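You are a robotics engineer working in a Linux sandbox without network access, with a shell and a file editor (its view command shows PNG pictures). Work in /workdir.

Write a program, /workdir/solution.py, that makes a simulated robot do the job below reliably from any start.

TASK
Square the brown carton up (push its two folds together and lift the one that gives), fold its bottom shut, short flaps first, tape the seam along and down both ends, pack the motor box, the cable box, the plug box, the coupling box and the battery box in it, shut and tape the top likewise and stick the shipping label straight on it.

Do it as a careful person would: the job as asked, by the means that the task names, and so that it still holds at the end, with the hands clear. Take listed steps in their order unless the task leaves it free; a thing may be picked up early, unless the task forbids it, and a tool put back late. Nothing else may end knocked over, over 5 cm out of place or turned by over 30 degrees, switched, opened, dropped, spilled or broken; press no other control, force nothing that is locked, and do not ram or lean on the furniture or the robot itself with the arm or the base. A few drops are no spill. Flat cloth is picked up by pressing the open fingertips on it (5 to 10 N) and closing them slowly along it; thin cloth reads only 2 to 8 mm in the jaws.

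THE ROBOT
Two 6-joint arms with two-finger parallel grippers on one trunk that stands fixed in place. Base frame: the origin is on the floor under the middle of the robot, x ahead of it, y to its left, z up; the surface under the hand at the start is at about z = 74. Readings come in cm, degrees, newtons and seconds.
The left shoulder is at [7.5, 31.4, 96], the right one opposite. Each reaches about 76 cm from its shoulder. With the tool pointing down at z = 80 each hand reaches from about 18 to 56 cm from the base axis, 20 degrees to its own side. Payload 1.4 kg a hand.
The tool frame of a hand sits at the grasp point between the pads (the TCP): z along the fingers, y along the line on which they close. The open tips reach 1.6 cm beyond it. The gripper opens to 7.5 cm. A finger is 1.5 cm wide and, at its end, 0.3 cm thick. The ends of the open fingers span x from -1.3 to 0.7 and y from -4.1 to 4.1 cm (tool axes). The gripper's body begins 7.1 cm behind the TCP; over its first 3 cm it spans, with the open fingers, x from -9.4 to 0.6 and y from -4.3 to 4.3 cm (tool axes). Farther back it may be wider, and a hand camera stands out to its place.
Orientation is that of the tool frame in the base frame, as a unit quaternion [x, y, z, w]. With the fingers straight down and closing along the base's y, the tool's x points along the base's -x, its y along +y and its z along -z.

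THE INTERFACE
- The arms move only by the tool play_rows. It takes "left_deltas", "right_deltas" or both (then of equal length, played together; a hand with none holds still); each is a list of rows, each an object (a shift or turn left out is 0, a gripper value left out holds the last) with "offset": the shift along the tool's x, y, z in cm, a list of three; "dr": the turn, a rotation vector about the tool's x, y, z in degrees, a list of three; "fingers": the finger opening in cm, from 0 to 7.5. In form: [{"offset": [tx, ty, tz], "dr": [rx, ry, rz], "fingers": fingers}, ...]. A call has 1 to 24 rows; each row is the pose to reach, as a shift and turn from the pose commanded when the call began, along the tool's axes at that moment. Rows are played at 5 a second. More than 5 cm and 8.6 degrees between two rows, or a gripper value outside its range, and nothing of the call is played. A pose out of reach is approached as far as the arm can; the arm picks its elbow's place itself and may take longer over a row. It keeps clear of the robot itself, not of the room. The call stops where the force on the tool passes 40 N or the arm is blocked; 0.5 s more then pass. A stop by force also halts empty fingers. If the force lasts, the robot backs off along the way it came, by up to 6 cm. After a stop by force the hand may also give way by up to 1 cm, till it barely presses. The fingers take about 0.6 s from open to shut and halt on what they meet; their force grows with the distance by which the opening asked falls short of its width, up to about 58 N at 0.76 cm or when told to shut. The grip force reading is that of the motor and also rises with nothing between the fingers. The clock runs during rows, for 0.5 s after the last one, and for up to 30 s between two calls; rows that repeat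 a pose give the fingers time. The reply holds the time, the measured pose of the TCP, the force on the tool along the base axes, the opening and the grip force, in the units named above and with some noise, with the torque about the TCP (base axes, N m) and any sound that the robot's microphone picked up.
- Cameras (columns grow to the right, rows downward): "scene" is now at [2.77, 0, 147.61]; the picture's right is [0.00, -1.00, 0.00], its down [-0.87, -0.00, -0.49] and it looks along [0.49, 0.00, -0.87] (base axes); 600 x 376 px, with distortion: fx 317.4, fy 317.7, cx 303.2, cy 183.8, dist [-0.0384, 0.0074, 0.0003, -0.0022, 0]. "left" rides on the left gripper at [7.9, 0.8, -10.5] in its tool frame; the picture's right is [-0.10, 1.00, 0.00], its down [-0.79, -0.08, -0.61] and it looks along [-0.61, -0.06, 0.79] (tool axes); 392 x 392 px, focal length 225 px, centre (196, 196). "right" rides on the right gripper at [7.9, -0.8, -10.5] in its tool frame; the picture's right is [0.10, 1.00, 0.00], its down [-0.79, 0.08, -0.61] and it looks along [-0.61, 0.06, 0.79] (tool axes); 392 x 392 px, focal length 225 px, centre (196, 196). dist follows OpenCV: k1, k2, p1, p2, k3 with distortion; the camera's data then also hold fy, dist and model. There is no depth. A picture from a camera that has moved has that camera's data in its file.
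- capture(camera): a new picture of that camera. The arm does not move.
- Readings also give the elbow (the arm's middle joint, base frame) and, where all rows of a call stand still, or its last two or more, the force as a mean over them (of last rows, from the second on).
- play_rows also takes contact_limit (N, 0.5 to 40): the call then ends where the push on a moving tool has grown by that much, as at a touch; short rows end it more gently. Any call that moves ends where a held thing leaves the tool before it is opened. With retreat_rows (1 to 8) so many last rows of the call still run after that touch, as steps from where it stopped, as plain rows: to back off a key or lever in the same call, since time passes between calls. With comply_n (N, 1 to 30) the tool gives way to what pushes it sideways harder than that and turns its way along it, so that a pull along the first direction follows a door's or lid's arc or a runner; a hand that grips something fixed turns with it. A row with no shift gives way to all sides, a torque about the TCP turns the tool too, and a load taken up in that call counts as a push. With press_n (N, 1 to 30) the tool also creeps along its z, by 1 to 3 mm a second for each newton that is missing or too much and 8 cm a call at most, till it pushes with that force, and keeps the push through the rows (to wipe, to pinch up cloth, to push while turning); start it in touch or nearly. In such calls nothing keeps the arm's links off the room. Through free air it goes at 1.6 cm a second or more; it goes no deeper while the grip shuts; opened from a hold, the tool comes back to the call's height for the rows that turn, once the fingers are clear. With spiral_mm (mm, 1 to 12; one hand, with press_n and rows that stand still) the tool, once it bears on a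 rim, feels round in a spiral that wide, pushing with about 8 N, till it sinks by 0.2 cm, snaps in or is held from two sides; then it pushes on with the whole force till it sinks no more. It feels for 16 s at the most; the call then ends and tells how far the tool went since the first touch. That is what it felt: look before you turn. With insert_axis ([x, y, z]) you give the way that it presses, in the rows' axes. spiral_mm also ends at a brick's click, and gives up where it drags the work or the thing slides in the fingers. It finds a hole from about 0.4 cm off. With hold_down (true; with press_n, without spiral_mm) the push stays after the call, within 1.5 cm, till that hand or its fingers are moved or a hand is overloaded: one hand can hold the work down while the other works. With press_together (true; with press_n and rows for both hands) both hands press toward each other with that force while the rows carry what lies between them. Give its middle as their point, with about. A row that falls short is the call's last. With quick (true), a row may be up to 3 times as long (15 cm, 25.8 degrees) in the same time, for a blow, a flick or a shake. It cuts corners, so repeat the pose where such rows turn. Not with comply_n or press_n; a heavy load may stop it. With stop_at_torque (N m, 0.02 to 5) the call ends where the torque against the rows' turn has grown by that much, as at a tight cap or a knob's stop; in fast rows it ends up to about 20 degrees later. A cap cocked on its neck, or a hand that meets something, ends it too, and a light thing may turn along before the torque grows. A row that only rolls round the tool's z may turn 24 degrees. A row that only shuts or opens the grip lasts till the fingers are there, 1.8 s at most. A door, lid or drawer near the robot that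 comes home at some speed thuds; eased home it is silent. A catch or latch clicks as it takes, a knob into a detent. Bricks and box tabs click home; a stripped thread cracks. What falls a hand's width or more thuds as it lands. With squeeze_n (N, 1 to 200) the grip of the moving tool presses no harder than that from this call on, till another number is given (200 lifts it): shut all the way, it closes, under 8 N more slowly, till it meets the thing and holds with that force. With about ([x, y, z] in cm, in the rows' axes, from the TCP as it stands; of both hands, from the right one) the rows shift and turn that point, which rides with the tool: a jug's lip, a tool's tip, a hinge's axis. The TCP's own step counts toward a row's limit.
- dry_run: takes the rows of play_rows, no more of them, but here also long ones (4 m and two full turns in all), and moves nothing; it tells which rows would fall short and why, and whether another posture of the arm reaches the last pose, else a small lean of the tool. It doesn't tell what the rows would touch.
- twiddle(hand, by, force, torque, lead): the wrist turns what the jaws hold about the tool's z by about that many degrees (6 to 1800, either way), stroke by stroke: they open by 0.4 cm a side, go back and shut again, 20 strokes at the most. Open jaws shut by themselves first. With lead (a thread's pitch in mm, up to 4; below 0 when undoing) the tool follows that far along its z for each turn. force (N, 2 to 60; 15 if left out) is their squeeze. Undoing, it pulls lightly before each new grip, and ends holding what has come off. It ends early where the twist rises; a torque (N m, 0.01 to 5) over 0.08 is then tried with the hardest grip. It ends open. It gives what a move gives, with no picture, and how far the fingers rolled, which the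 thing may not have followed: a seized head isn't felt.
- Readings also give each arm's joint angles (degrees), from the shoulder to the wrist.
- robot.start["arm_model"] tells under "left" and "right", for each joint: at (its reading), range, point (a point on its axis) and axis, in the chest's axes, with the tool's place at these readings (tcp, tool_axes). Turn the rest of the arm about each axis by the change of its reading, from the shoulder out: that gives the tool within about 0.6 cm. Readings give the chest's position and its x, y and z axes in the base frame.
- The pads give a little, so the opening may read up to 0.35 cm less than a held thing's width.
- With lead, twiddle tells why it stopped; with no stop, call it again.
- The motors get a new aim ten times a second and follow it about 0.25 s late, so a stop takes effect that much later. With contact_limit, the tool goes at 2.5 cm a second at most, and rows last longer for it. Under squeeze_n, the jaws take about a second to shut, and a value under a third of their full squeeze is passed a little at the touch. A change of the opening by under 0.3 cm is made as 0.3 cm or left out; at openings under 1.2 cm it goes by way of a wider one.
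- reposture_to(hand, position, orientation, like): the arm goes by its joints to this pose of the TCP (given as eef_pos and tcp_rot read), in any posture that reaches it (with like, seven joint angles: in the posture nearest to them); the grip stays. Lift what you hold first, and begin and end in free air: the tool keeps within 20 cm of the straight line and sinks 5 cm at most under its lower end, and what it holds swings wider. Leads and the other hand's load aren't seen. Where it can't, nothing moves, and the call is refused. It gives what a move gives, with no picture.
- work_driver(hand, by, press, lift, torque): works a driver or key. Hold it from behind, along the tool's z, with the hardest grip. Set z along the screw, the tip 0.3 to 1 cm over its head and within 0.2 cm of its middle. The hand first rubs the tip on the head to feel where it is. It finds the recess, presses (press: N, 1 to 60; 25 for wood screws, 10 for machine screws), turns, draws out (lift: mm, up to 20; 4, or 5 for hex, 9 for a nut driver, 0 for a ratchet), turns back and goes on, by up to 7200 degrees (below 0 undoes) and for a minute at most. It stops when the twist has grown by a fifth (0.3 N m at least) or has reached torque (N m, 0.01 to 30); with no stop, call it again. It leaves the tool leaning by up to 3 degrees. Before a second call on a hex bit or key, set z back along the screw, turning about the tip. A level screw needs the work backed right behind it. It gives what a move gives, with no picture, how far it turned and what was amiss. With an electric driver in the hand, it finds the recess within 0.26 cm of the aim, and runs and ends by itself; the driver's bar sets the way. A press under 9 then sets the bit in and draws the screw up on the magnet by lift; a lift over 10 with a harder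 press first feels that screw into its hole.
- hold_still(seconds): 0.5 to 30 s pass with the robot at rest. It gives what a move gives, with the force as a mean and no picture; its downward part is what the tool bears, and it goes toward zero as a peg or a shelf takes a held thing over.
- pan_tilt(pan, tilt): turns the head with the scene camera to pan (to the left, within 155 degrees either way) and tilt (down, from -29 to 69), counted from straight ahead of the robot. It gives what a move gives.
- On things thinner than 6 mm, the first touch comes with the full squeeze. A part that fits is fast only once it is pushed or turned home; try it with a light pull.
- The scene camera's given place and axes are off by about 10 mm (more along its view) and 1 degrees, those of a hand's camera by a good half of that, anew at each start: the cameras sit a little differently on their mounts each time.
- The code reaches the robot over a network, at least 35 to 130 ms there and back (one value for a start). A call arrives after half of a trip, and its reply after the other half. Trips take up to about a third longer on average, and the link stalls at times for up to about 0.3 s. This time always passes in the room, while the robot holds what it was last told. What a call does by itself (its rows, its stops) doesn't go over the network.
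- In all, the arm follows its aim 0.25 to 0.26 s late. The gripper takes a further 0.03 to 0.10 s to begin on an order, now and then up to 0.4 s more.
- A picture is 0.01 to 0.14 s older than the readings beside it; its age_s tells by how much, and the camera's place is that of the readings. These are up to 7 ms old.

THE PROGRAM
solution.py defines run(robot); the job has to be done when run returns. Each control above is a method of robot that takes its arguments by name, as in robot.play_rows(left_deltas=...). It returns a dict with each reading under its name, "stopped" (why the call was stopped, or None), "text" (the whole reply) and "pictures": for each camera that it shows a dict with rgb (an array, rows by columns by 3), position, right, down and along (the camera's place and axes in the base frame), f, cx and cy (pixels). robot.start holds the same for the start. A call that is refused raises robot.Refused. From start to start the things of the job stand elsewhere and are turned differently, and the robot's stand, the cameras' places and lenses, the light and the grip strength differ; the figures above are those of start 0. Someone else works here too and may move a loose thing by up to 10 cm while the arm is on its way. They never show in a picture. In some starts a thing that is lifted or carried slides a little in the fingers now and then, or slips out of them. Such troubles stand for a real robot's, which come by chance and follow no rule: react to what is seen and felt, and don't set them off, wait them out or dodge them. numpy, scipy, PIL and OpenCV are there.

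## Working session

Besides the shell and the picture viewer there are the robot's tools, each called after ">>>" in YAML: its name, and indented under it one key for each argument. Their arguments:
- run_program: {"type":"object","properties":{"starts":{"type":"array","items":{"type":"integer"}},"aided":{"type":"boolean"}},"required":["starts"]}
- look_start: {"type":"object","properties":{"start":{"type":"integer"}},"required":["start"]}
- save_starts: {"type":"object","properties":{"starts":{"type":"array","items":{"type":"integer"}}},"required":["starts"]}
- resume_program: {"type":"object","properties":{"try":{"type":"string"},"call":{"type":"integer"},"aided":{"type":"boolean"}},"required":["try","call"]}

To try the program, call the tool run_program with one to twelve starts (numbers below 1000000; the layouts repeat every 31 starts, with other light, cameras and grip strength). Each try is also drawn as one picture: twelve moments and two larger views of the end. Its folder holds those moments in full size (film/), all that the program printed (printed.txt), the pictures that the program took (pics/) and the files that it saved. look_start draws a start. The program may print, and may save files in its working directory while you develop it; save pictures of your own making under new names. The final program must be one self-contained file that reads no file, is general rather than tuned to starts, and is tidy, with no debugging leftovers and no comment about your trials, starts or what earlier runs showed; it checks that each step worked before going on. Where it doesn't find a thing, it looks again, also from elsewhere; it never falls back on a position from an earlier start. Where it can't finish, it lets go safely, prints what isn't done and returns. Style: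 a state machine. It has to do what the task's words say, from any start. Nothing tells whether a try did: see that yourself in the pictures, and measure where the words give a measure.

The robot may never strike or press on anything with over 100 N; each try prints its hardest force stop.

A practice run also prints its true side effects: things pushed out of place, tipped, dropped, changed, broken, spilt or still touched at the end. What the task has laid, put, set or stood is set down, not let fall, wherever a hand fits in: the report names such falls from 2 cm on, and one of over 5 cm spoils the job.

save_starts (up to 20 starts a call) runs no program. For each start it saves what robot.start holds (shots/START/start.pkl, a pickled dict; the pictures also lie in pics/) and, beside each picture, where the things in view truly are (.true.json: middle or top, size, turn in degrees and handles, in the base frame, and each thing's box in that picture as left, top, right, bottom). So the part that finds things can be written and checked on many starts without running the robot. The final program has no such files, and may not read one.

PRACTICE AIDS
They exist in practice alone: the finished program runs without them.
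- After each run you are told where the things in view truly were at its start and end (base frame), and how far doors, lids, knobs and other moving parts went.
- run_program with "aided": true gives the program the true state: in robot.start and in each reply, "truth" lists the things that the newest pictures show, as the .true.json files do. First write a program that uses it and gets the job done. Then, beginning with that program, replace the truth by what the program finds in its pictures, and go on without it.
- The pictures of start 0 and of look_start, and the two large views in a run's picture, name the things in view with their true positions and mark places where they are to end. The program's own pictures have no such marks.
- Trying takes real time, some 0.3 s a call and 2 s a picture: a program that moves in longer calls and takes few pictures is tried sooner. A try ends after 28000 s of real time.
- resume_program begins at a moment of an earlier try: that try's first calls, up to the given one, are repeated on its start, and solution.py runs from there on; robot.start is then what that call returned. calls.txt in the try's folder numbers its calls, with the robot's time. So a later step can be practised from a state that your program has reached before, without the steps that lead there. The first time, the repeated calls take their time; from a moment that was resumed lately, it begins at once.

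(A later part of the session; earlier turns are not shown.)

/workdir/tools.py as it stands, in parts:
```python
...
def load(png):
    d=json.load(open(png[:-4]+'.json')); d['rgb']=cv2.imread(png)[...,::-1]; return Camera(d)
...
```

```bash
cd /workdir && ls -la . src exp runs && cat mk.sh && cat src/kin.py src/rig.py src/dev.py
```

```text
.:
total 76
drwxr-xr-x  9 agent agent  4096 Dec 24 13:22 .
drwxr-xr-x 22 root  root   4096 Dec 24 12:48 ..
drwxr-xr-x  2 agent agent  4096 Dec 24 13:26 exp
-rw-r--r--  1 agent agent  1618 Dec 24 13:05 layouts.py
-rwxr-xr-x  1 agent agent    81 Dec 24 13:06 mk.sh
-rw-r--r--  1 agent agent   637 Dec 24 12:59 montage.py
drwxr-xr-x  2 agent agent  4096 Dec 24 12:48 pics
drwxr-xr-x 13 agent agent  4096 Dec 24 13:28 runs
-rw-r--r--  1 agent agent  1258 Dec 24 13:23 search1.py
drwxr-xr-x 22 agent agent  4096 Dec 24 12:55 shots
-rw-r--r--  1 agent agent 14294 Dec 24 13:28 solution.py
drwxr-xr-x  2 agent agent  4096 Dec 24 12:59 src
drwxr-xr-x  3 agent agent  4096 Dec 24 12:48 start0
-rw-r--r--  1 agent agent   817 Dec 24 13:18 tools.py
drwxr-xr-x  2 agent agent  4096 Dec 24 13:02 view

exp:
total 36
drwxr-xr-x 2 agent agent 4096 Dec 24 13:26 .
drwxr-xr-x 9 agent agent 4096 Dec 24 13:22 ..
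-rw-r--r-- 1 agent agent  688 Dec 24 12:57 e1.py
-rw-r--r-- 1 agent agent 1321 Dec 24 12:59 e2.py
-rw-r--r-- 1 agent agent 1078 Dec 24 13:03 e3.py
-rw-r--r-- 1 agent agent  828 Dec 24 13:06 e4.py
-rw-r--r-- 1 agent agent  327 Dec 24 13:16 e5.py
-rw-r--r-- 1 agent agent 1259 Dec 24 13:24 e6.py
-rw-r--r-- 1 agent agent  922 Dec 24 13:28 e7.py

runs:
total 52
drwxr-xr-x 13 agent agent 4096 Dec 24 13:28 .
drwxr-xr-x  9 agent agent 4096 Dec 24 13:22 ..
drwxr-xr-x  3 agent agent 4096 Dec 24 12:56 002_start1
drwxr-xr-x  4 agent agent 4096 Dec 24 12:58 003_start0
drwxr-xr-x  4 agent agent 4096 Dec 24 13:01 004_start1
drwxr-xr-x  4 agent agent 4096 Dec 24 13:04 005_start1
drwxr-xr-x  4 agent agent 4096 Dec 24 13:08 006_start17
drwxr-xr-x  4 agent agent 4096 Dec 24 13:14 007_start17
drwxr-xr-x  4 agent agent 4096 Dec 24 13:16 008_start17
drwxr-xr-x  4 agent agent 4096 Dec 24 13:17 009_start17
drwxr-xr-x  4 agent agent 4096 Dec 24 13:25 010_start17
drwxr-xr-x  4 agent agent 4096 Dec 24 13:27 011_start17
drwxr-xr-x  4 agent agent 4096 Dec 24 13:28 012_start17

src:
total 28
drwxr-xr-x 2 agent agent 4096 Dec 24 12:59 .
drwxr-xr-x 9 agent agent 4096 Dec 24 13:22 ..
-rw-r--r-- 1 agent agent 3716 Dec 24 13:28 dev.py
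-rw-r--r-- 1 agent agent 4473 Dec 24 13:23 kin.py
-rw-r--r-- 1 agent agent 5268 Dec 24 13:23 rig.py
#!/bin/bash
cd /workdir; cat src/kin.py src/rig.py src/dev.py "$@" > solution.py
import math
import numpy as np
import cv2
from scipy.spatial.transform import Rotation as Rot
from scipy.optimize import least_squares

X, Y, Z = np.eye(3)
HANDS = ("left", "right")


def vec(*a):
    return np.array(a, float)


def unit(v):
    v = np.asarray(v, float)
    return v / (np.linalg.norm(v) + 1e-12)


def turn(axis, deg):
    """Rotation matrix about an axis."""
    return cv2.Rodrigues(unit(axis) * math.radians(deg))[0]


def rotvec(R):
    """Rotation vector of a matrix, in degrees."""
    return Rot.from_matrix(R).as_rotvec(degrees=True)


def pose(p, R=np.eye(3)):
    T = np.eye(4)
    T[:3, :3], T[:3, 3] = R, p
    return T


def inv(T):
    return pose(-T[:3, :3].T @ T[:3, 3], T[:3, :3].T)


def apply(T, p):
    return np.asarray(p, float) @ T[:3, :3].T + T[:3, 3]


def tool(along, cam):
    """Tool axes with the fingers along `along` and the camera's side toward `cam`."""
    z = unit(along)
    x = unit(np.asarray(cam, float) - z * np.dot(cam, z))
    return np.column_stack([x, np.cross(z, x), z])


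def blend(A, B, t):
    w = rotvec(A[:3, :3].T @ B[:3, :3])
    return pose(A[:3, 3] * (1 - t) + B[:3, 3] * t, A[:3, :3] @ turn(w, np.linalg.norm(w) * t))


def gap(A, B):
    """Distance (cm) and angle (degrees) between two poses."""
    return np.linalg.norm(A[:3, 3] - B[:3, 3]), np.linalg.norm(rotvec(A[:3, :3].T @ B[:3, :3]))


class Arm:
    """Closed-form kinematics of one arm, measured from the robot's own arm model.

    Angles: base yaw, shoulder, elbow, wrist pitch, wrist yaw, wrist roll."""
    USED = [0, 1, 3, 4, 5, 6]

    def __init__(self, model, chest):
        at, point, axis = (np.array(model[k], float)[self.USED] for k in ("at", "point", "axis"))
        self.lo, self.hi = np.array(model["range"], float)[self.USED].T
        self.sign = np.sign(axis[0, 2])
        self.base = vec(*point[0, :2], point[1, 2]) + chest
        self.offset = np.linalg.norm((point[1] - point[0])[:2])
        self.upper = np.linalg.norm(point[2] - point[1])
        self.fore = np.linalg.norm(point[3] - point[2])
        self.bend = math.degrees(math.acos((point[2] - point[1]) @ (point[3] - point[2]) / self.upper / self.fore)) - at[2]
        link = np.cross(axis[3], axis[4]) * self.sign
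        self.neck = abs((point[4] - point[3]) @ link)
        wrist = point[4] - axis[4] * ((point[4] - point[3]) @ axis[4])
        self.wrist = np.array(model["tool_axes"], float) @ (wrist - model["tcp"])

    def joints(self, q):
        """Places of the shoulder, the elbow, the wrist's pitch joint and its centre."""
        yaw = math.radians(self.sign * q[0])
        out = vec(math.cos(yaw), math.sin(yaw), 0)
        points = [self.base + out * self.offset]
        for length, deg in ((self.upper, q[1]), (self.fore, q[1] + q[2] + self.bend), (self.neck, q[1] + q[2] + q[3])):
            points.append(points[-1] + length * (math.sin(math.radians(deg)) * out + math.cos(math.radians(deg)) * Z))
        return np.array(points)

    def fk(self, q):
        R = (turn(Z, self.sign * q[0]) @ turn(Y, q[1] + q[2] + q[3])
             @ turn(X, self.sign * (q[4] - 90)) @ turn(Z, self.sign * q[5]))
        return pose(self.joints(q)[3] - R @ self.wrist, R)

    def ik(self, T):
        """Joint angles for the pose T and their least distance to a limit (degrees; below 0 out of reach)."""
        R = T[:3, :3]
        w = T[:3, 3] + R @ self.wrist - self.base
        yaw = math.atan2(w[1], w[0])
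        c, s = math.cos(yaw), math.sin(yaw)
        M = np.array([[c, s, 0], [-s, c, 0], [0, 0, 1]]) @ R
        pitch = math.atan2(M[0, 2], M[2, 2])
        if pitch < -0.5:
            pitch += 2 * math.pi
        swing = -math.asin(max(-1.0, min(1.0, M[1, 2])))
        roll = math.atan2(M[1, 0], M[1, 1])
        r = math.hypot(w[0], w[1]) - self.offset - self.neck * math.sin(pitch)
        h = w[2] - self.neck * math.cos(pitch)
        cos = (r * r + h * h - self.upper ** 2 - self.fore ** 2) / (2 * self.upper * self.fore)
        elbow = math.acos(max(-1.0, min(1.0, cos)))
        shoulder = math.atan2(r, h) - math.atan2(self.fore * math.sin(elbow), self.upper + self.fore * math.cos(elbow))
        q = np.degrees([self.sign * yaw, shoulder, elbow, pitch - shoulder - elbow, self.sign * swing, self.sign * roll])
        q += (0, 0, -self.bend, self.bend, 90, 0)
        stretch = math.degrees(elbow) - 12 if cos <= 1 else -12 - 200 * (cos - 1)
        return q, min((q - self.lo).min(), (self.hi - q).min(), stretch)


class Camera:
    """One picture with its pinhole model."""

    def __init__(self, pic):
        self.rgb = np.ascontiguousarray(pic["rgb"])
        u, _, vt = np.linalg.svd(np.column_stack([pic["right"], pic["down"], pic["along"]]))
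        self.T = pose(pic["position"], u @ vt)
        self.f = vec(pic["f"], pic.get("fy", pic["f"]))
        self.c = vec(pic["cx"], pic["cy"]) - 0.5
        self.dist = np.array(pic.get("dist", np.zeros(5)), float)

    def project(self, p):
        q = (np.asarray(p, float) - self.T[:3, 3]) @ self.T[:3, :3]
        depth = np.maximum(q[..., 2], 0.5)
        x, y = q[..., 0] / depth, q[..., 1] / depth
        k1, k2, p1, p2, k3 = self.dist
        r2 = np.minimum(x * x + y * y, 4.0)
        k = 1 + r2 * (k1 + r2 * (k2 + r2 * k3))
        return np.stack([x * k + 2 * p1 * x * y + p2 * (r2 + 2 * x * x),
                         y * k + p1 * (r2 + 2 * y * y) + 2 * p2 * x * y], -1) * self.f + self.c

    def ray(self, px):
        px = np.asarray(px, float)
        K = np.array([[self.f[0], 0, self.c[0]], [0, self.f[1], self.c[1]], [0, 0, 1]])
        xy = cv2.undistortPoints(px.reshape(-1, 1, 2), K, self.dist).reshape(px.shape)
        return np.concatenate([xy, np.ones(px.shape[:-1] + (1,))], -1) @ self.T[:3, :3].T

    def on_level(self, px, z):
        d = self.ray(px)
        return self.T[:3, 3] + d * ((z - self.T[2, 3]) / d[..., 2:3])


class Rig:
    """The robot's arms, driven by poses in the base frame."""

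    def __init__(self, robot):
        self.robot = robot
        start = robot.start
        chest = np.array(start["chest position"], float)
        self.arm = {h: Arm(start["arm_model"][h], chest) for h in HANDS}
        self.now, self.q, self.force, self.opening, self.torque = {}, {}, {}, {}, {}
        self.read(start)
        self.cmd = dict(self.now)

    def read(self, reply):
        self.reply = reply
        for h in HANDS:
            if h + "_eef_pos" in reply:
                self.now[h] = pose(reply[h + "_eef_pos"], Rot.from_quat(reply[h + "_tcp_rot"]).as_matrix())
                self.q[h] = np.array(reply[h + "_joint angles"], float)[Arm.USED]
                self.force[h] = np.array(reply.get(h + "_mean force", reply[h + "_force"]), float)
                self.torque[h] = np.array(reply[h + "_wrist_torque"], float)
                self.opening[h] = reply[h + "_opening"]
                self.time = reply["time_s"]
        return reply

    def rows(self, paths, fingers=None, **options):
        """One call of play_rows through the given poses."""
        args = {}
        for h, path in paths.items():
            back = inv(self.cmd[h])
            rows = []
            for i, T in enumerate(path):
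                D = back @ T
                row = {"offset": D[:3, 3].round(4).tolist(), "dr": rotvec(D[:3, :3]).round(4).tolist()}
                if fingers and h in fingers:
                    row["fingers"] = float(np.broadcast_to(fingers[h], len(path))[i])
                rows.append(row)
            args[h + "_deltas"] = rows
        reply = self.read(self.robot.play_rows(**args, **options))
        short = any("out of reach" in k for k in reply)
        if short or reply["stopped"]:
            print("   !", reply["stopped"], [reply[k] for k in reply if "out of reach" in k])
        for h, path in paths.items():
            self.cmd[h] = self.now[h] if short or reply["stopped"] else path[-1]
        return not (short or reply["stopped"])

    def follow(self, paths, step=3.0, deg=7.0, fingers=None, **options):
        """Go through way poses, both hands in time with each other; False if stopped on the way."""
        last = {h: self.cmd[h] for h in paths}
        fine = {h: [] for h in paths}
        for i in range(len(next(iter(paths.values())))):
            gaps = [gap(last[h], paths[h][i]) for h in paths]
            n = max(1, math.ceil(max(max(d / step, a / deg) for d, a in gaps) - 1e-6))
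            for h in paths:
                fine[h] += [blend(last[h], paths[h][i], (k + 1) / n) for k in range(n)]
                last[h] = paths[h][i]
        total = len(next(iter(fine.values())))
        for i in range(0, total, 20):
            if not self.rows({h: p[i:i + 20] for h, p in fine.items()}, fingers, **options):
                return False
        return True

    def joints(self, goals, **options):
        """Go by the joints to these angles."""
        begin = {h: self.arm[h].ik(self.cmd[h])[0] for h in goals}
        n = 1
        while True:
            paths = {h: [self.arm[h].fk(begin[h] + (goals[h] - begin[h]) * k / n) for k in range(n + 1)] for h in goals}
            gaps = [gap(a, b) for p in paths.values() for a, b in zip(p, p[1:])]
            worst = max(max(d / 4.0, a / 7.5) for d, a in gaps)
            if worst <= 1:
                break
            n = math.ceil(n * worst)
        return self.follow({h: p[1:] for h, p in paths.items()}, step=4.9, deg=8.5, **options)

    def grip(self, hand, width, **options):
        return self.rows({hand: [self.cmd[hand]] * 2}, {hand: width}, **options)

    def capture(self, name):
        reply = self.robot.capture(camera=name)
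        self.truth = {t["name"]: t for t in reply.get("truth", [])}
        return Camera(reply["pictures"][name])
import pickle, sys, time, os, glob
np.set_printoptions(precision=2, suppress=True, linewidth=160)
CAM = {"left": (vec(7.9, 0.8, -10.5)), "right": vec(7.9, -0.8, -10.5)}
_read, _init = Rig.read, Rig.__init__
LOG = []
def _key(g):
    return (g.time, tuple(g.reply['left_eef_pos']), tuple(g.reply['right_eef_pos']))
def _log(g, kind):
    rec = dict(key=_key(g), kind=kind, cmd=dict(g.cmd), now=dict(g.now), q=dict(g.q), F=dict(g.force), M=dict(g.torque), stopped=g.reply['stopped'], extra={k: getattr(g, k) for k in getattr(g, 'KEEP', ())})
    with open('log.pkl', 'ab') as f: pickle.dump(rec, f)
def records(path):
    out = []
    with open(path, 'rb') as f:
        while True:
            try: out.append(pickle.load(f))
            except EOFError: return out
_rows = Rig.rows
def rows(g, *a, **k):
    ok = _rows(g, *a, **k); _log(g, 'rows'); return ok
Rig.rows = rows
def init(g, robot):
    _init(g, robot)
    if g.time > 0:
        for p in sorted(glob.glob('../*/log.pkl'))[::-1]:
            hit = [r for r in records(p) if isinstance(r, dict) and abs(r['key'][0] - g.time) < 0.15 and np.abs(np.array(r['key'][1:]) - np.array(_key(g)[1:])).max() < 0.12]
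            if hit:
                g.cmd = hit[0]['cmd']; g.__dict__.update(hit[0]['extra']); _log(g, 'resume'); return
        print('NO CMD RECORD')
Rig.__init__ = init

def look_pose(rig, hand, target, along, dist, up=16, low=79):
    best = None
    along = unit(along)
    ref = unit(np.cross(along, Z + 0.01 * X))
    for a in range(0, 360, 10):
        R = tool(along, turn(along, a) @ ref) @ turn(Y, up)
        T = pose(np.asarray(target) - along * dist - R @ CAM[hand], R)
        q, m = rig.arm[hand].ik(T)
        if m > 4 and T[2, 3] > low:
            cost = abs(q[5]) + abs(q[4] - 90) - 2 * min(T[2, 3], 90)
            if best is None or cost < best[0]:
                best = (cost, q, T)
    return best and best[1:]

TIP = vec(-0.3, 0, 1.6)
def tip(p, R, off=TIP):
    return pose(np.asarray(p, float) - R @ off, R)

def solve(g, hand, T):
    q, m = g.arm[hand].ik(T)
    if m < 1:
        print('unreachable', hand, T[:3,3], m, q); raise SystemExit
    return q

def goto(g, **T):
    return g.joints({h: solve(g,h,t) for h,t in T.items()})

def settle(g, h, T, n=2):
    for k in range(n):
        a = g.arm[h]
        g.follow({h: [a.fk(a.ik(g.cmd[h])[0] + a.ik(T)[0] - a.ik(g.now[h])[0])]})

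def state(g, tag='', hands=HANDS):
    print(tag, 't=%.0f'%g.time, ' | '.join('%s tip %s err %s %.1f F %s op %.2f'%(h[0], apply(g.now[h],TIP).round(1), (apply(g.now[h],TIP)-apply(g.cmd[h],TIP)).round(1), gap(g.now[h],g.cmd[h])[1], g.force[h].round(), g.opening[h]) for h in hands))

def carton(g, cam='scene'):
    c=g.capture(cam); T=g.truth
    s=''
    for n,t in T.items():
        if n=='brown carton': s+=' front %s yaw %s tilt %s;'%(t['centre'],t['yaw'],t['tilt'])
        elif n=='brown carton inside': s+=' in %s yaw %s;'%(t['top'],t['yaw'])
        elif n.startswith('brown carton'): s+=' %s=%.0f'%(''.join(w[0] for w in n.split()[2:]),t['now'])
    print('   ',s)
    return c

def grasp(b,u=-7,flip=False,deep=0.6):
    R=turn(Y,90-b).T@tool(-Z,X if flip else -X)
    return pose(vec(u,-1.6,0)+R[:,2]*deep,R)
ROLLER=vec(14.1,-5,0)
def gunpose(p,s,gam):
    g=math.radians(gam); u=math.cos(g)*s-math.sin(g)*Z; v=-math.sin(g)*s-math.cos(g)*Z
    R=np.column_stack([u,v,np.cross(u,v)]); return pose(p-R@ROLLER,R)
def up(T,z): return pose(vec(0,0,z))@T
def gun(g,cam='scene'):
    g.capture(cam); t=g.truth.get('red tape gun'); print('   gun',t and {k:t[k] for k in ('centre','yaw','tilt','handles')}, [ (n,x) for n,x in g.truth.items() if 'tape' in n and 'gun' not in n])
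    return t and pose(t['centre'],turn(Z,t['yaw']))
```

View /workdir/start0/pics/000_scene.png

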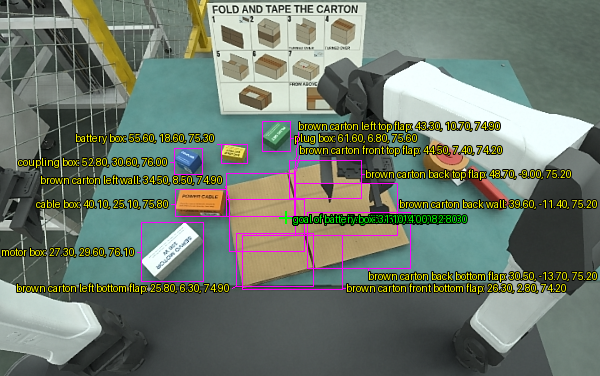

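```bash
cd /workdir && ls shots/17 shots/17/pics && python3 -c "
import json
d=json.load(open('shots/17/pics/000_scene.true.json'))
for t in (d if isinstance(d,list) else d.get('things',d)): print(t)
" && cat exp/e4.py exp/e6.py exp/e7.py tools.py montage.py layouts.py; ls view
```

```text
shots/17:
pics
start.pkl

shots/17/pics:
000_left.json
000_left.png
000_left.true.json
000_right.json
000_right.png
000_right.true.json
000_scene.json
000_scene.png
000_scene.true.json
{'name': 'brown carton', 'centre': [39.0, 8.5, 74.2], 'size': [24.0, 10.1, 0.4], 'yaw': -90.0, 'tilt': 0, 'foot_top_z': [74.0, 74.3]}
{'name': 'motor box', 'centre': [26.4, 36.3, 76.1], 'size': [12.5, 5.2, 4.3], 'yaw': -177.0, 'tilt': 0, 'foot_top_z': [74.0, 78.3], 'box': [211, 229, 247, 275]}
{'name': 'brown carton inside', 'top': [34.5, 8.5, 82.8], 'size': [22.8, 15.8], 'yaw': -90.0}
{'name': 'cable box', 'centre': [61.4, 12.4, 75.8], 'size': [11.0, 5.5, 3.6], 'yaw': 146.0, 'tilt': 0, 'foot_top_z': [74.0, 77.6], 'box': [317, 179, 349, 205]}
{'name': 'plug box', 'centre': [38.8, 33.5, 75.6], 'size': [7.0, 4.8, 3.2], 'yaw': -85.0, 'tilt': 0, 'foot_top_z': [74.0, 77.2], 'box': [244, 213, 264, 234]}
{'name': 'coupling box', 'centre': [60.5, 40.1, 76.0], 'size': [5.2, 4.2, 4.0], 'yaw': -95.0, 'tilt': 0, 'foot_top_z': [74.0, 78.0], 'box': [263, 166, 275, 178]}
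{'name': 'battery box', 'centre': [65.4, 28.4, 75.3], 'size': [6.0, 3.4, 2.6], 'yaw': -27.0, 'tilt': 0, 'foot_top_z': [74.0, 76.6], 'box': [289, 166, 306, 182]}
{'name': 'shipping label', 'centre': [64.5, -33.0, 81.5], 'size': [7.6, 11.4, 0.0], 'yaw': -90.0, 'tilt': 0, 'foot_top_z': [81.4, 81.6], 'box': [454, 196, 480, 230]}
{'name': 'red tape gun', 'centre': [40.4, -35.6, 76.9], 'size': [30.7, 12.5, 5.8], 'yaw': 10.0, 'tilt': 0, 'foot_top_z': [74.0, 79.8], 'handles': [[31.5, -38.9, 76.9]], 'box': [441, 239, 502, 354]}
{'name': 'brown carton left bottom flap', 'centre': [30.0, 12.0, 74.9], 'handles': [[26.5, 9.3, 75.0]], 'moves': 'turns', 'axis': [0.0, -1.0, 0.03], 'pivot': [34.3, 12.0, 74.9], 'now': 0.0, 'shut_open': [90.0, 0.0], 'box': [276, 249, 335, 292]}
{'name': 'brown carton left wall', 'centre': [39.0, 12.0, 74.9], 'moves': 'turns', 'axis': [-1.0, 0.0, 0.0], 'pivot': [39.0, 3.5, 75.0], 'now': 2.0, 'shut_open': [90.0, 0.0], 'box': [285, 224, 344, 266]}
{'name': 'brown carton front bottom flap', 'centre': [29.6, 8.5, 74.2], 'handles': [[26.1, 12.4, 74.2]], 'moves': 'turns', 'axis': [0.0, 1.0, 0.0], 'pivot': [33.9, 8.5, 74.2], 'now': 0.0, 'shut_open': [90.0, 0.0], 'box': [276, 267, 350, 303]}
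{'name': 'brown carton left top flap', 'centre': [48.0, 12.0, 74.9], 'handles': [[51.5, 12.0, 74.9]], 'moves': 'turns', 'axis': [0.0, 1.0, -0.03], 'pivot': [43.7, 12.0, 74.9], 'now': 0.0, 'shut_open': [90.0, 0.0], 'box': [297, 206, 349, 239]}
{'name': 'brown carton front top flap', 'centre': [48.4, 8.5, 74.2], 'handles': [[51.9, 8.5, 74.2]], 'moves': 'turns', 'axis': [0.0, -1.0, 0.0], 'pivot': [44.1, 8.5, 74.2], 'now': 0.0, 'shut_open': [90.0, 0.0], 'box': [306, 205, 351, 239]}
{'name': 'brown carton right bottom flap', 'centre': [30.0, -12.0, 74.5], 'handles': [[26.5, -9.3, 74.4]], 'moves': 'turns', 'axis': [0.0, 1.0, -0.03], 'pivot': [34.3, -12.0, 74.5], 'now': -0.0, 'shut_open': [90.0, 0.0]}
{'name': 'brown carton right wall', 'centre': [39.0, -12.0, 74.5], 'moves': 'turns', 'axis': [-1.0, 0.0, 0.0], 'pivot': [39.0, -3.5, 74.3], 'now': 2.0, 'shut_open': [90.0, 0.0]}
def run(robot):
    g = Rig(robot)
    C = pose(vec(39,8.5,74))
    RL = tool(vec(0,-math.sin(0.6),-math.cos(0.6)), -X); RR = tool(vec(0,math.sin(0.6),-math.cos(0.6)), -X)
    L = lambda y,z,R=RL: C@tip(vec(0,y,z),R)
    Rr = lambda y,z,R=RR: C@tip(vec(0,y,z),R)
    g.rows({h:[g.cmd[h]]*2 for h in HANDS},{'left':0,'right':0})
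    goto(g,left=L(14.5,10),right=Rr(-31.5,10)); state(g)
    for z in (2,0.5,0,-0.5,-1):
        g.follow({'left':[L(14.5,z)],'right':[Rr(-31.5,z)]}); state(g,z)
    carton(g)
    for d in (1,2,3,4):
        g.follow({'left':[L(14.5-d,-0.5)],'right':[Rr(-31.5+d,-0.5)]}); state(g,d)
    carton(g)
    for a in (5,10,15,20,30,45,60,75,90):
        r=math.radians(a)
        g.follow({'left':[L(10.5,-0.5)],'right':[Rr(-12-15.5*math.cos(r),15.5*math.sin(r)-0.5)]},step=1); state(g,a)
        carton(g)
def run(robot):
    g = Rig(robot)
    G0=gun(g); h='right'
    T=G0@grasp(90,-6.5)
    goto(g,right=up(T,10)); settle(g,h,up(T,10),1); g.follow({h:[T]}); settle(g,h,T); state(g,'at',[h]); g.capture(h)
    g.grip(h,0); state(g,'shut',[h]); print(g.reply['text'])
    g.follow({h:[up(g.cmd[h],5)]},step=1); state(g,'lift',[h]); gun(g); g.capture(h)
    G1=pose(vec(38,-40,76.9),turn(Z,55)); T=G1@grasp(90,-6.5)
    g.follow({h:[up(T,4),T]},step=1.5); state(g,'down',[h]); g.grip(h,7.5); g.follow({h:[up(T,10)]})
    goto(g,right=up(G1@grasp(75,-6,True),10))
    G1=gun(g); T=G1@grasp(75,-6,True,0.9)
    g.follow({h:[up(T,5)]}); settle(g,h,up(T,5),1); g.follow({h:[T]}); settle(g,h,T); state(g,'at',[h]); g.capture(h)
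    g.grip(h,0); state(g,'shut',[h]); g.capture(h)
    g.follow({h:[up(g.cmd[h],10)]},step=1); state(g,'lift',[h]); gun(g); g.capture(h)
    s=vec(-math.sin(1.1),math.cos(1.1),0)
    P=gunpose(vec(48,-8,84),s,125)@grasp(75,-6,True,0.9)
    print(g.arm[h].ik(P))
    g.follow({h:[up(g.cmd[h],6)]})
    goto(g,right=up(P,6)); g.follow({h:[P]}); state(g,'over',[h]); settle(g,h,P);  state(g,'over',[h]); gun(g); g.capture(h)
    r=look_pose(g,'left',vec(46,-4,77),vec(0.1,-1,-0.5),28); print(r[0])
    g.joints({'left':r[0]}); g.capture('left')
def run(robot):
    print(glob.glob('../*'), glob.glob('/workdir/*'))
    g = Rig(robot); h='right'; G=grasp(75,-6,True,0.9); a=g.arm[h]; print(_key(g))
    s=vec(-math.sin(1.1),math.cos(1.1),0)
    bias=a.ik(g.cmd[h])[0]-a.ik(g.now[h])[0]; print(bias)
    def to(p,gam,tag='',**k):
        g.follow({h:[a.fk(a.ik(gunpose(p,s,gam)@G)[0]+bias)]},step=1,deg=3,**k)
        N=g.now[h]@inv(G)
        print(tag,'want',p.round(1),'roller',apply(N,ROLLER).round(1),'u',N[:3,0],'F',g.force[h].round(1), g.reply['stopped'] or '', [l for l in g.reply['text'].split('\n') if not l.startswith(('left','right_','chest','head','time','right j'))])
    p=vec(45,-10,0)
    for z in (78,74,72,70):
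        to(p+Z*z,125)
    g.capture('left')
    for d in (3,6,9):
        to(p+Z*70+s*d,125)
    g.capture('left')
    for z in (74,78,82):
        to(p+Z*z+s*9,125)
    g.capture('left'); gun(g); print(g.truth.get('brown carton inside'))
import json, numpy as np, cv2, pickle, glob
exec(open('/workdir/src/kin.py').read()); exec(open('/workdir/src/rig.py').read())
np.set_printoptions(precision=2, suppress=True, linewidth=160)
def load(png):
    d=json.load(open(png[:-4]+'.json')); d['rgb']=cv2.imread(png)[...,::-1]; return Camera(d)
def rect(cam,F,u0,u1,v0,v1,S,grid=1):
    vv,uu=np.mgrid[v1:v0:-1/S,u0:u1:1/S]
    uv=cam.project(apply(F,np.stack([uu,vv,0*uu],-1))).astype(np.float32)
    im=cv2.remap(np.ascontiguousarray(cam.rgb[...,::-1]),uv[...,0],uv[...,1],cv2.INTER_CUBIC)
    if grid:
        for u in np.arange(np.ceil(u0),u1,grid):
            for v in np.arange(np.ceil(v0),v1,grid):
                cv2.circle(im,(int((u-u0)*S),int((v1-v)*S)),2 if u%5==0 and v%5==0 else 1,(0,255,255) if u%5==0 and v%5==0 else (255,0,0),-1)
    return im
import sys, glob, numpy as np, cv2
# usage: montage.py out cols scale files...
out, cols, scale = sys.argv[1], int(sys.argv[2]), float(sys.argv[3])
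ims=[]
for f in sys.argv[4:]:
    im=cv2.imread(f); im=cv2.resize(im,None,fx=scale,fy=scale,interpolation=cv2.INTER_CUBIC if scale>1 else cv2.INTER_AREA)
    cv2.putText(im,f.split('/')[-1][:-4],(3,14),0,0.5,(0,255,255),1); ims.append(im)
H=max(i.shape[0] for i in ims); W=max(i.shape[1] for i in ims)
rows=(len(ims)+cols-1)//cols
M=np.zeros((rows*H,cols*W,3),np.uint8)
for k,im in enumerate(ims):
    M[k//cols*H:k//cols*H+im.shape[0],k%cols*W:k%cols*W+im.shape[1]]=im
cv2.imwrite(out,M)
import json, numpy as np, cv2, pickle
exec(open('src/kin.py').read()); exec(open('src/rig.py').read())
def truth(i):
    T={}
    for c in ['scene','left','right']:
        for t in json.load(open(f'shots/{i}/pics/000_{c}.true.json'))['things']: T[t['name']]=t
    return T
if __name__=='__main__':
    S=3.0; tiles=[]
    def px(p): return (int(220-p[1]*S), int(300-p[0]*S))
    for i in range(20):
        T=truth(i)
        cam=Camera(pickle.load(open(f'shots/{i}/start.pkl','rb'))['pictures']['scene'])
        yy,xx=np.mgrid[0:300,0:440]
        P=np.stack([(300-yy)/S,(220-xx)/S,74+0*xx],-1)
        uv=cam.project(P).astype(np.float32)
        im=cv2.remap(cam.rgb[...,::-1],uv[...,0],uv[...,1],cv2.INTER_LINEAR)
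        def rect(c,s,yaw,col):
            R=turn(Z,yaw); pts=[px(np.array(c)+R@vec(a*s[0]/2,b*s[1]/2,0)) for a,b in((1,1),(1,-1),(-1,-1),(-1,1))]
            cv2.polylines(im,[np.array(pts)],True,col,1)
        for n,t in T.items():
            if 'size' in t and 'centre' in t and n!='brown carton': rect(t['centre'],t['size'],t['yaw'],(0,255,255))
        t=T['brown carton inside']; R=turn(Z,t['yaw']); c=vec(*t['top'])+R@vec(8.5,4.45,0)
        rect(c,(41,27.1),t['yaw'],(255,255,255))
        print(i,c[:2].round(1),t['yaw']+90,[ (T[n]['centre'][:2],T[n]['yaw']) if n in T else None for n in('red tape gun','shipping label','carton leaflet')])
        for s in(1,-1): cv2.circle(im,px((6,30*s)),int(52*S),(0,0,255),1)
        cv2.putText(im,str(i),(5,20),0,0.7,(255,255,255),2)
        tiles.append(im)
    cv2.imwrite('view/a.png',np.vstack([np.hstack(tiles[k*4:k*4+4]) for k in range(5)]))
a.png
b.png
```

```bash
cd /workdir && python3 layouts.py && ls runs/006_start17 runs/006_start17/film runs/010_start17/pics && python3 -c "
import json
d=json.load(open('shots/17/pics/000_scene.true.json'))
print([k for k in d if k!='things'])
" 
```

```text
0 [37.5 -3.2] 14.0 [None, ([74.9, -43.0], -65.0), None]
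1 [35.6  0.4] 25.0 [([41.1, -34.1], -6.0), ([64.1, -33.0], -90.0), None]
2 [38.4 -9.3] -4.0 [([40.4, -40.6], 10.0), ([64.5, -38.0], -90.0), None]
3 [46.5 -6.7] 26.0 [None, None, None]
4 [ 46.9 -13. ] -14.0 [([50.0, -44.0], 1.0), None, None]
5 [ 48.7 -11.7] 18.0 [None, ([69.2, -41.6], -75.0), None]
6 [ 36.9 -12.9] -21.0 [None, ([66.8, -37.1], -82.0), None]
7 [47.7  3.1] -15.0 [None, ([71.2, -26.2], -102.0), None]
8 [36.6 -1.6] -16.0 [None, ([69.3, -35.2], -76.0), None]
9 [ 34.1 -13.9] -29.0 [([36.1, -48.9], 14.0), ([61.0, -43.6], -56.0), None]
10 [42.2 -7.3] -9.0 [None, ([67.0, -37.1], -120.0), None]
11 [49. -5.] 0.0 [None, ([74.5, -38.0], -90.0), None]
12 [42.7 -8.2] -29.0 [([40.5, -40.0], 8.0), ([70.2, -45.3], -110.0), None]
13 [39.  5.] 0.0 [None, ([64.5, -28.0], -90.0), None]
14 [44.  0.] 0.0 [None, ([69.5, -33.0], -90.0), None]
15 [ 40.5 -11.3] 14.0 [None, ([64.8, -32.1], -87.0), None]
16 [ 42.1 -15.3] 3.0 [None, None, None]
17 [39.  0.] 0.0 [([40.4, -35.6], 10.0), ([64.5, -33.0], -90.0), None]
18 [51.1  2.8] 12.0 [([45.5, -30.7], 31.0), ([76.5, -23.4], -94.0), None]
19 [44.2 -2.3] 0.0 [None, ([72.1, -34.6], -55.0), None]
runs/006_start17:
calls.txt
film
film.png
pics
printed.txt
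solution.py

runs/006_start17/film:
00_0s.png
01_5s.png
02_8s.png
03_12s.png
04_13s.png
05_14s.png
06_15s.png
07_16s.png
08_18s.png
09_21s.png
10_22s.png
11_22s.png

runs/010_start17/pics:
000_left.json
000_left.png
000_right.json
000_right.png
000_scene.json
000_scene.png
001_scene.json
001_scene.png
007_right.json
007_right.png
011_scene.json
011_scene.png
012_right.json
012_right.png
020_scene.json
020_scene.png
026_right.json
026_right.png
029_right.json
029_right.png
031_scene.json
031_scene.png
032_right.json
032_right.png
041_scene.json
041_scene.png
042_right.json
042_right.png
044_left.json
044_left.png
['time_s']
```

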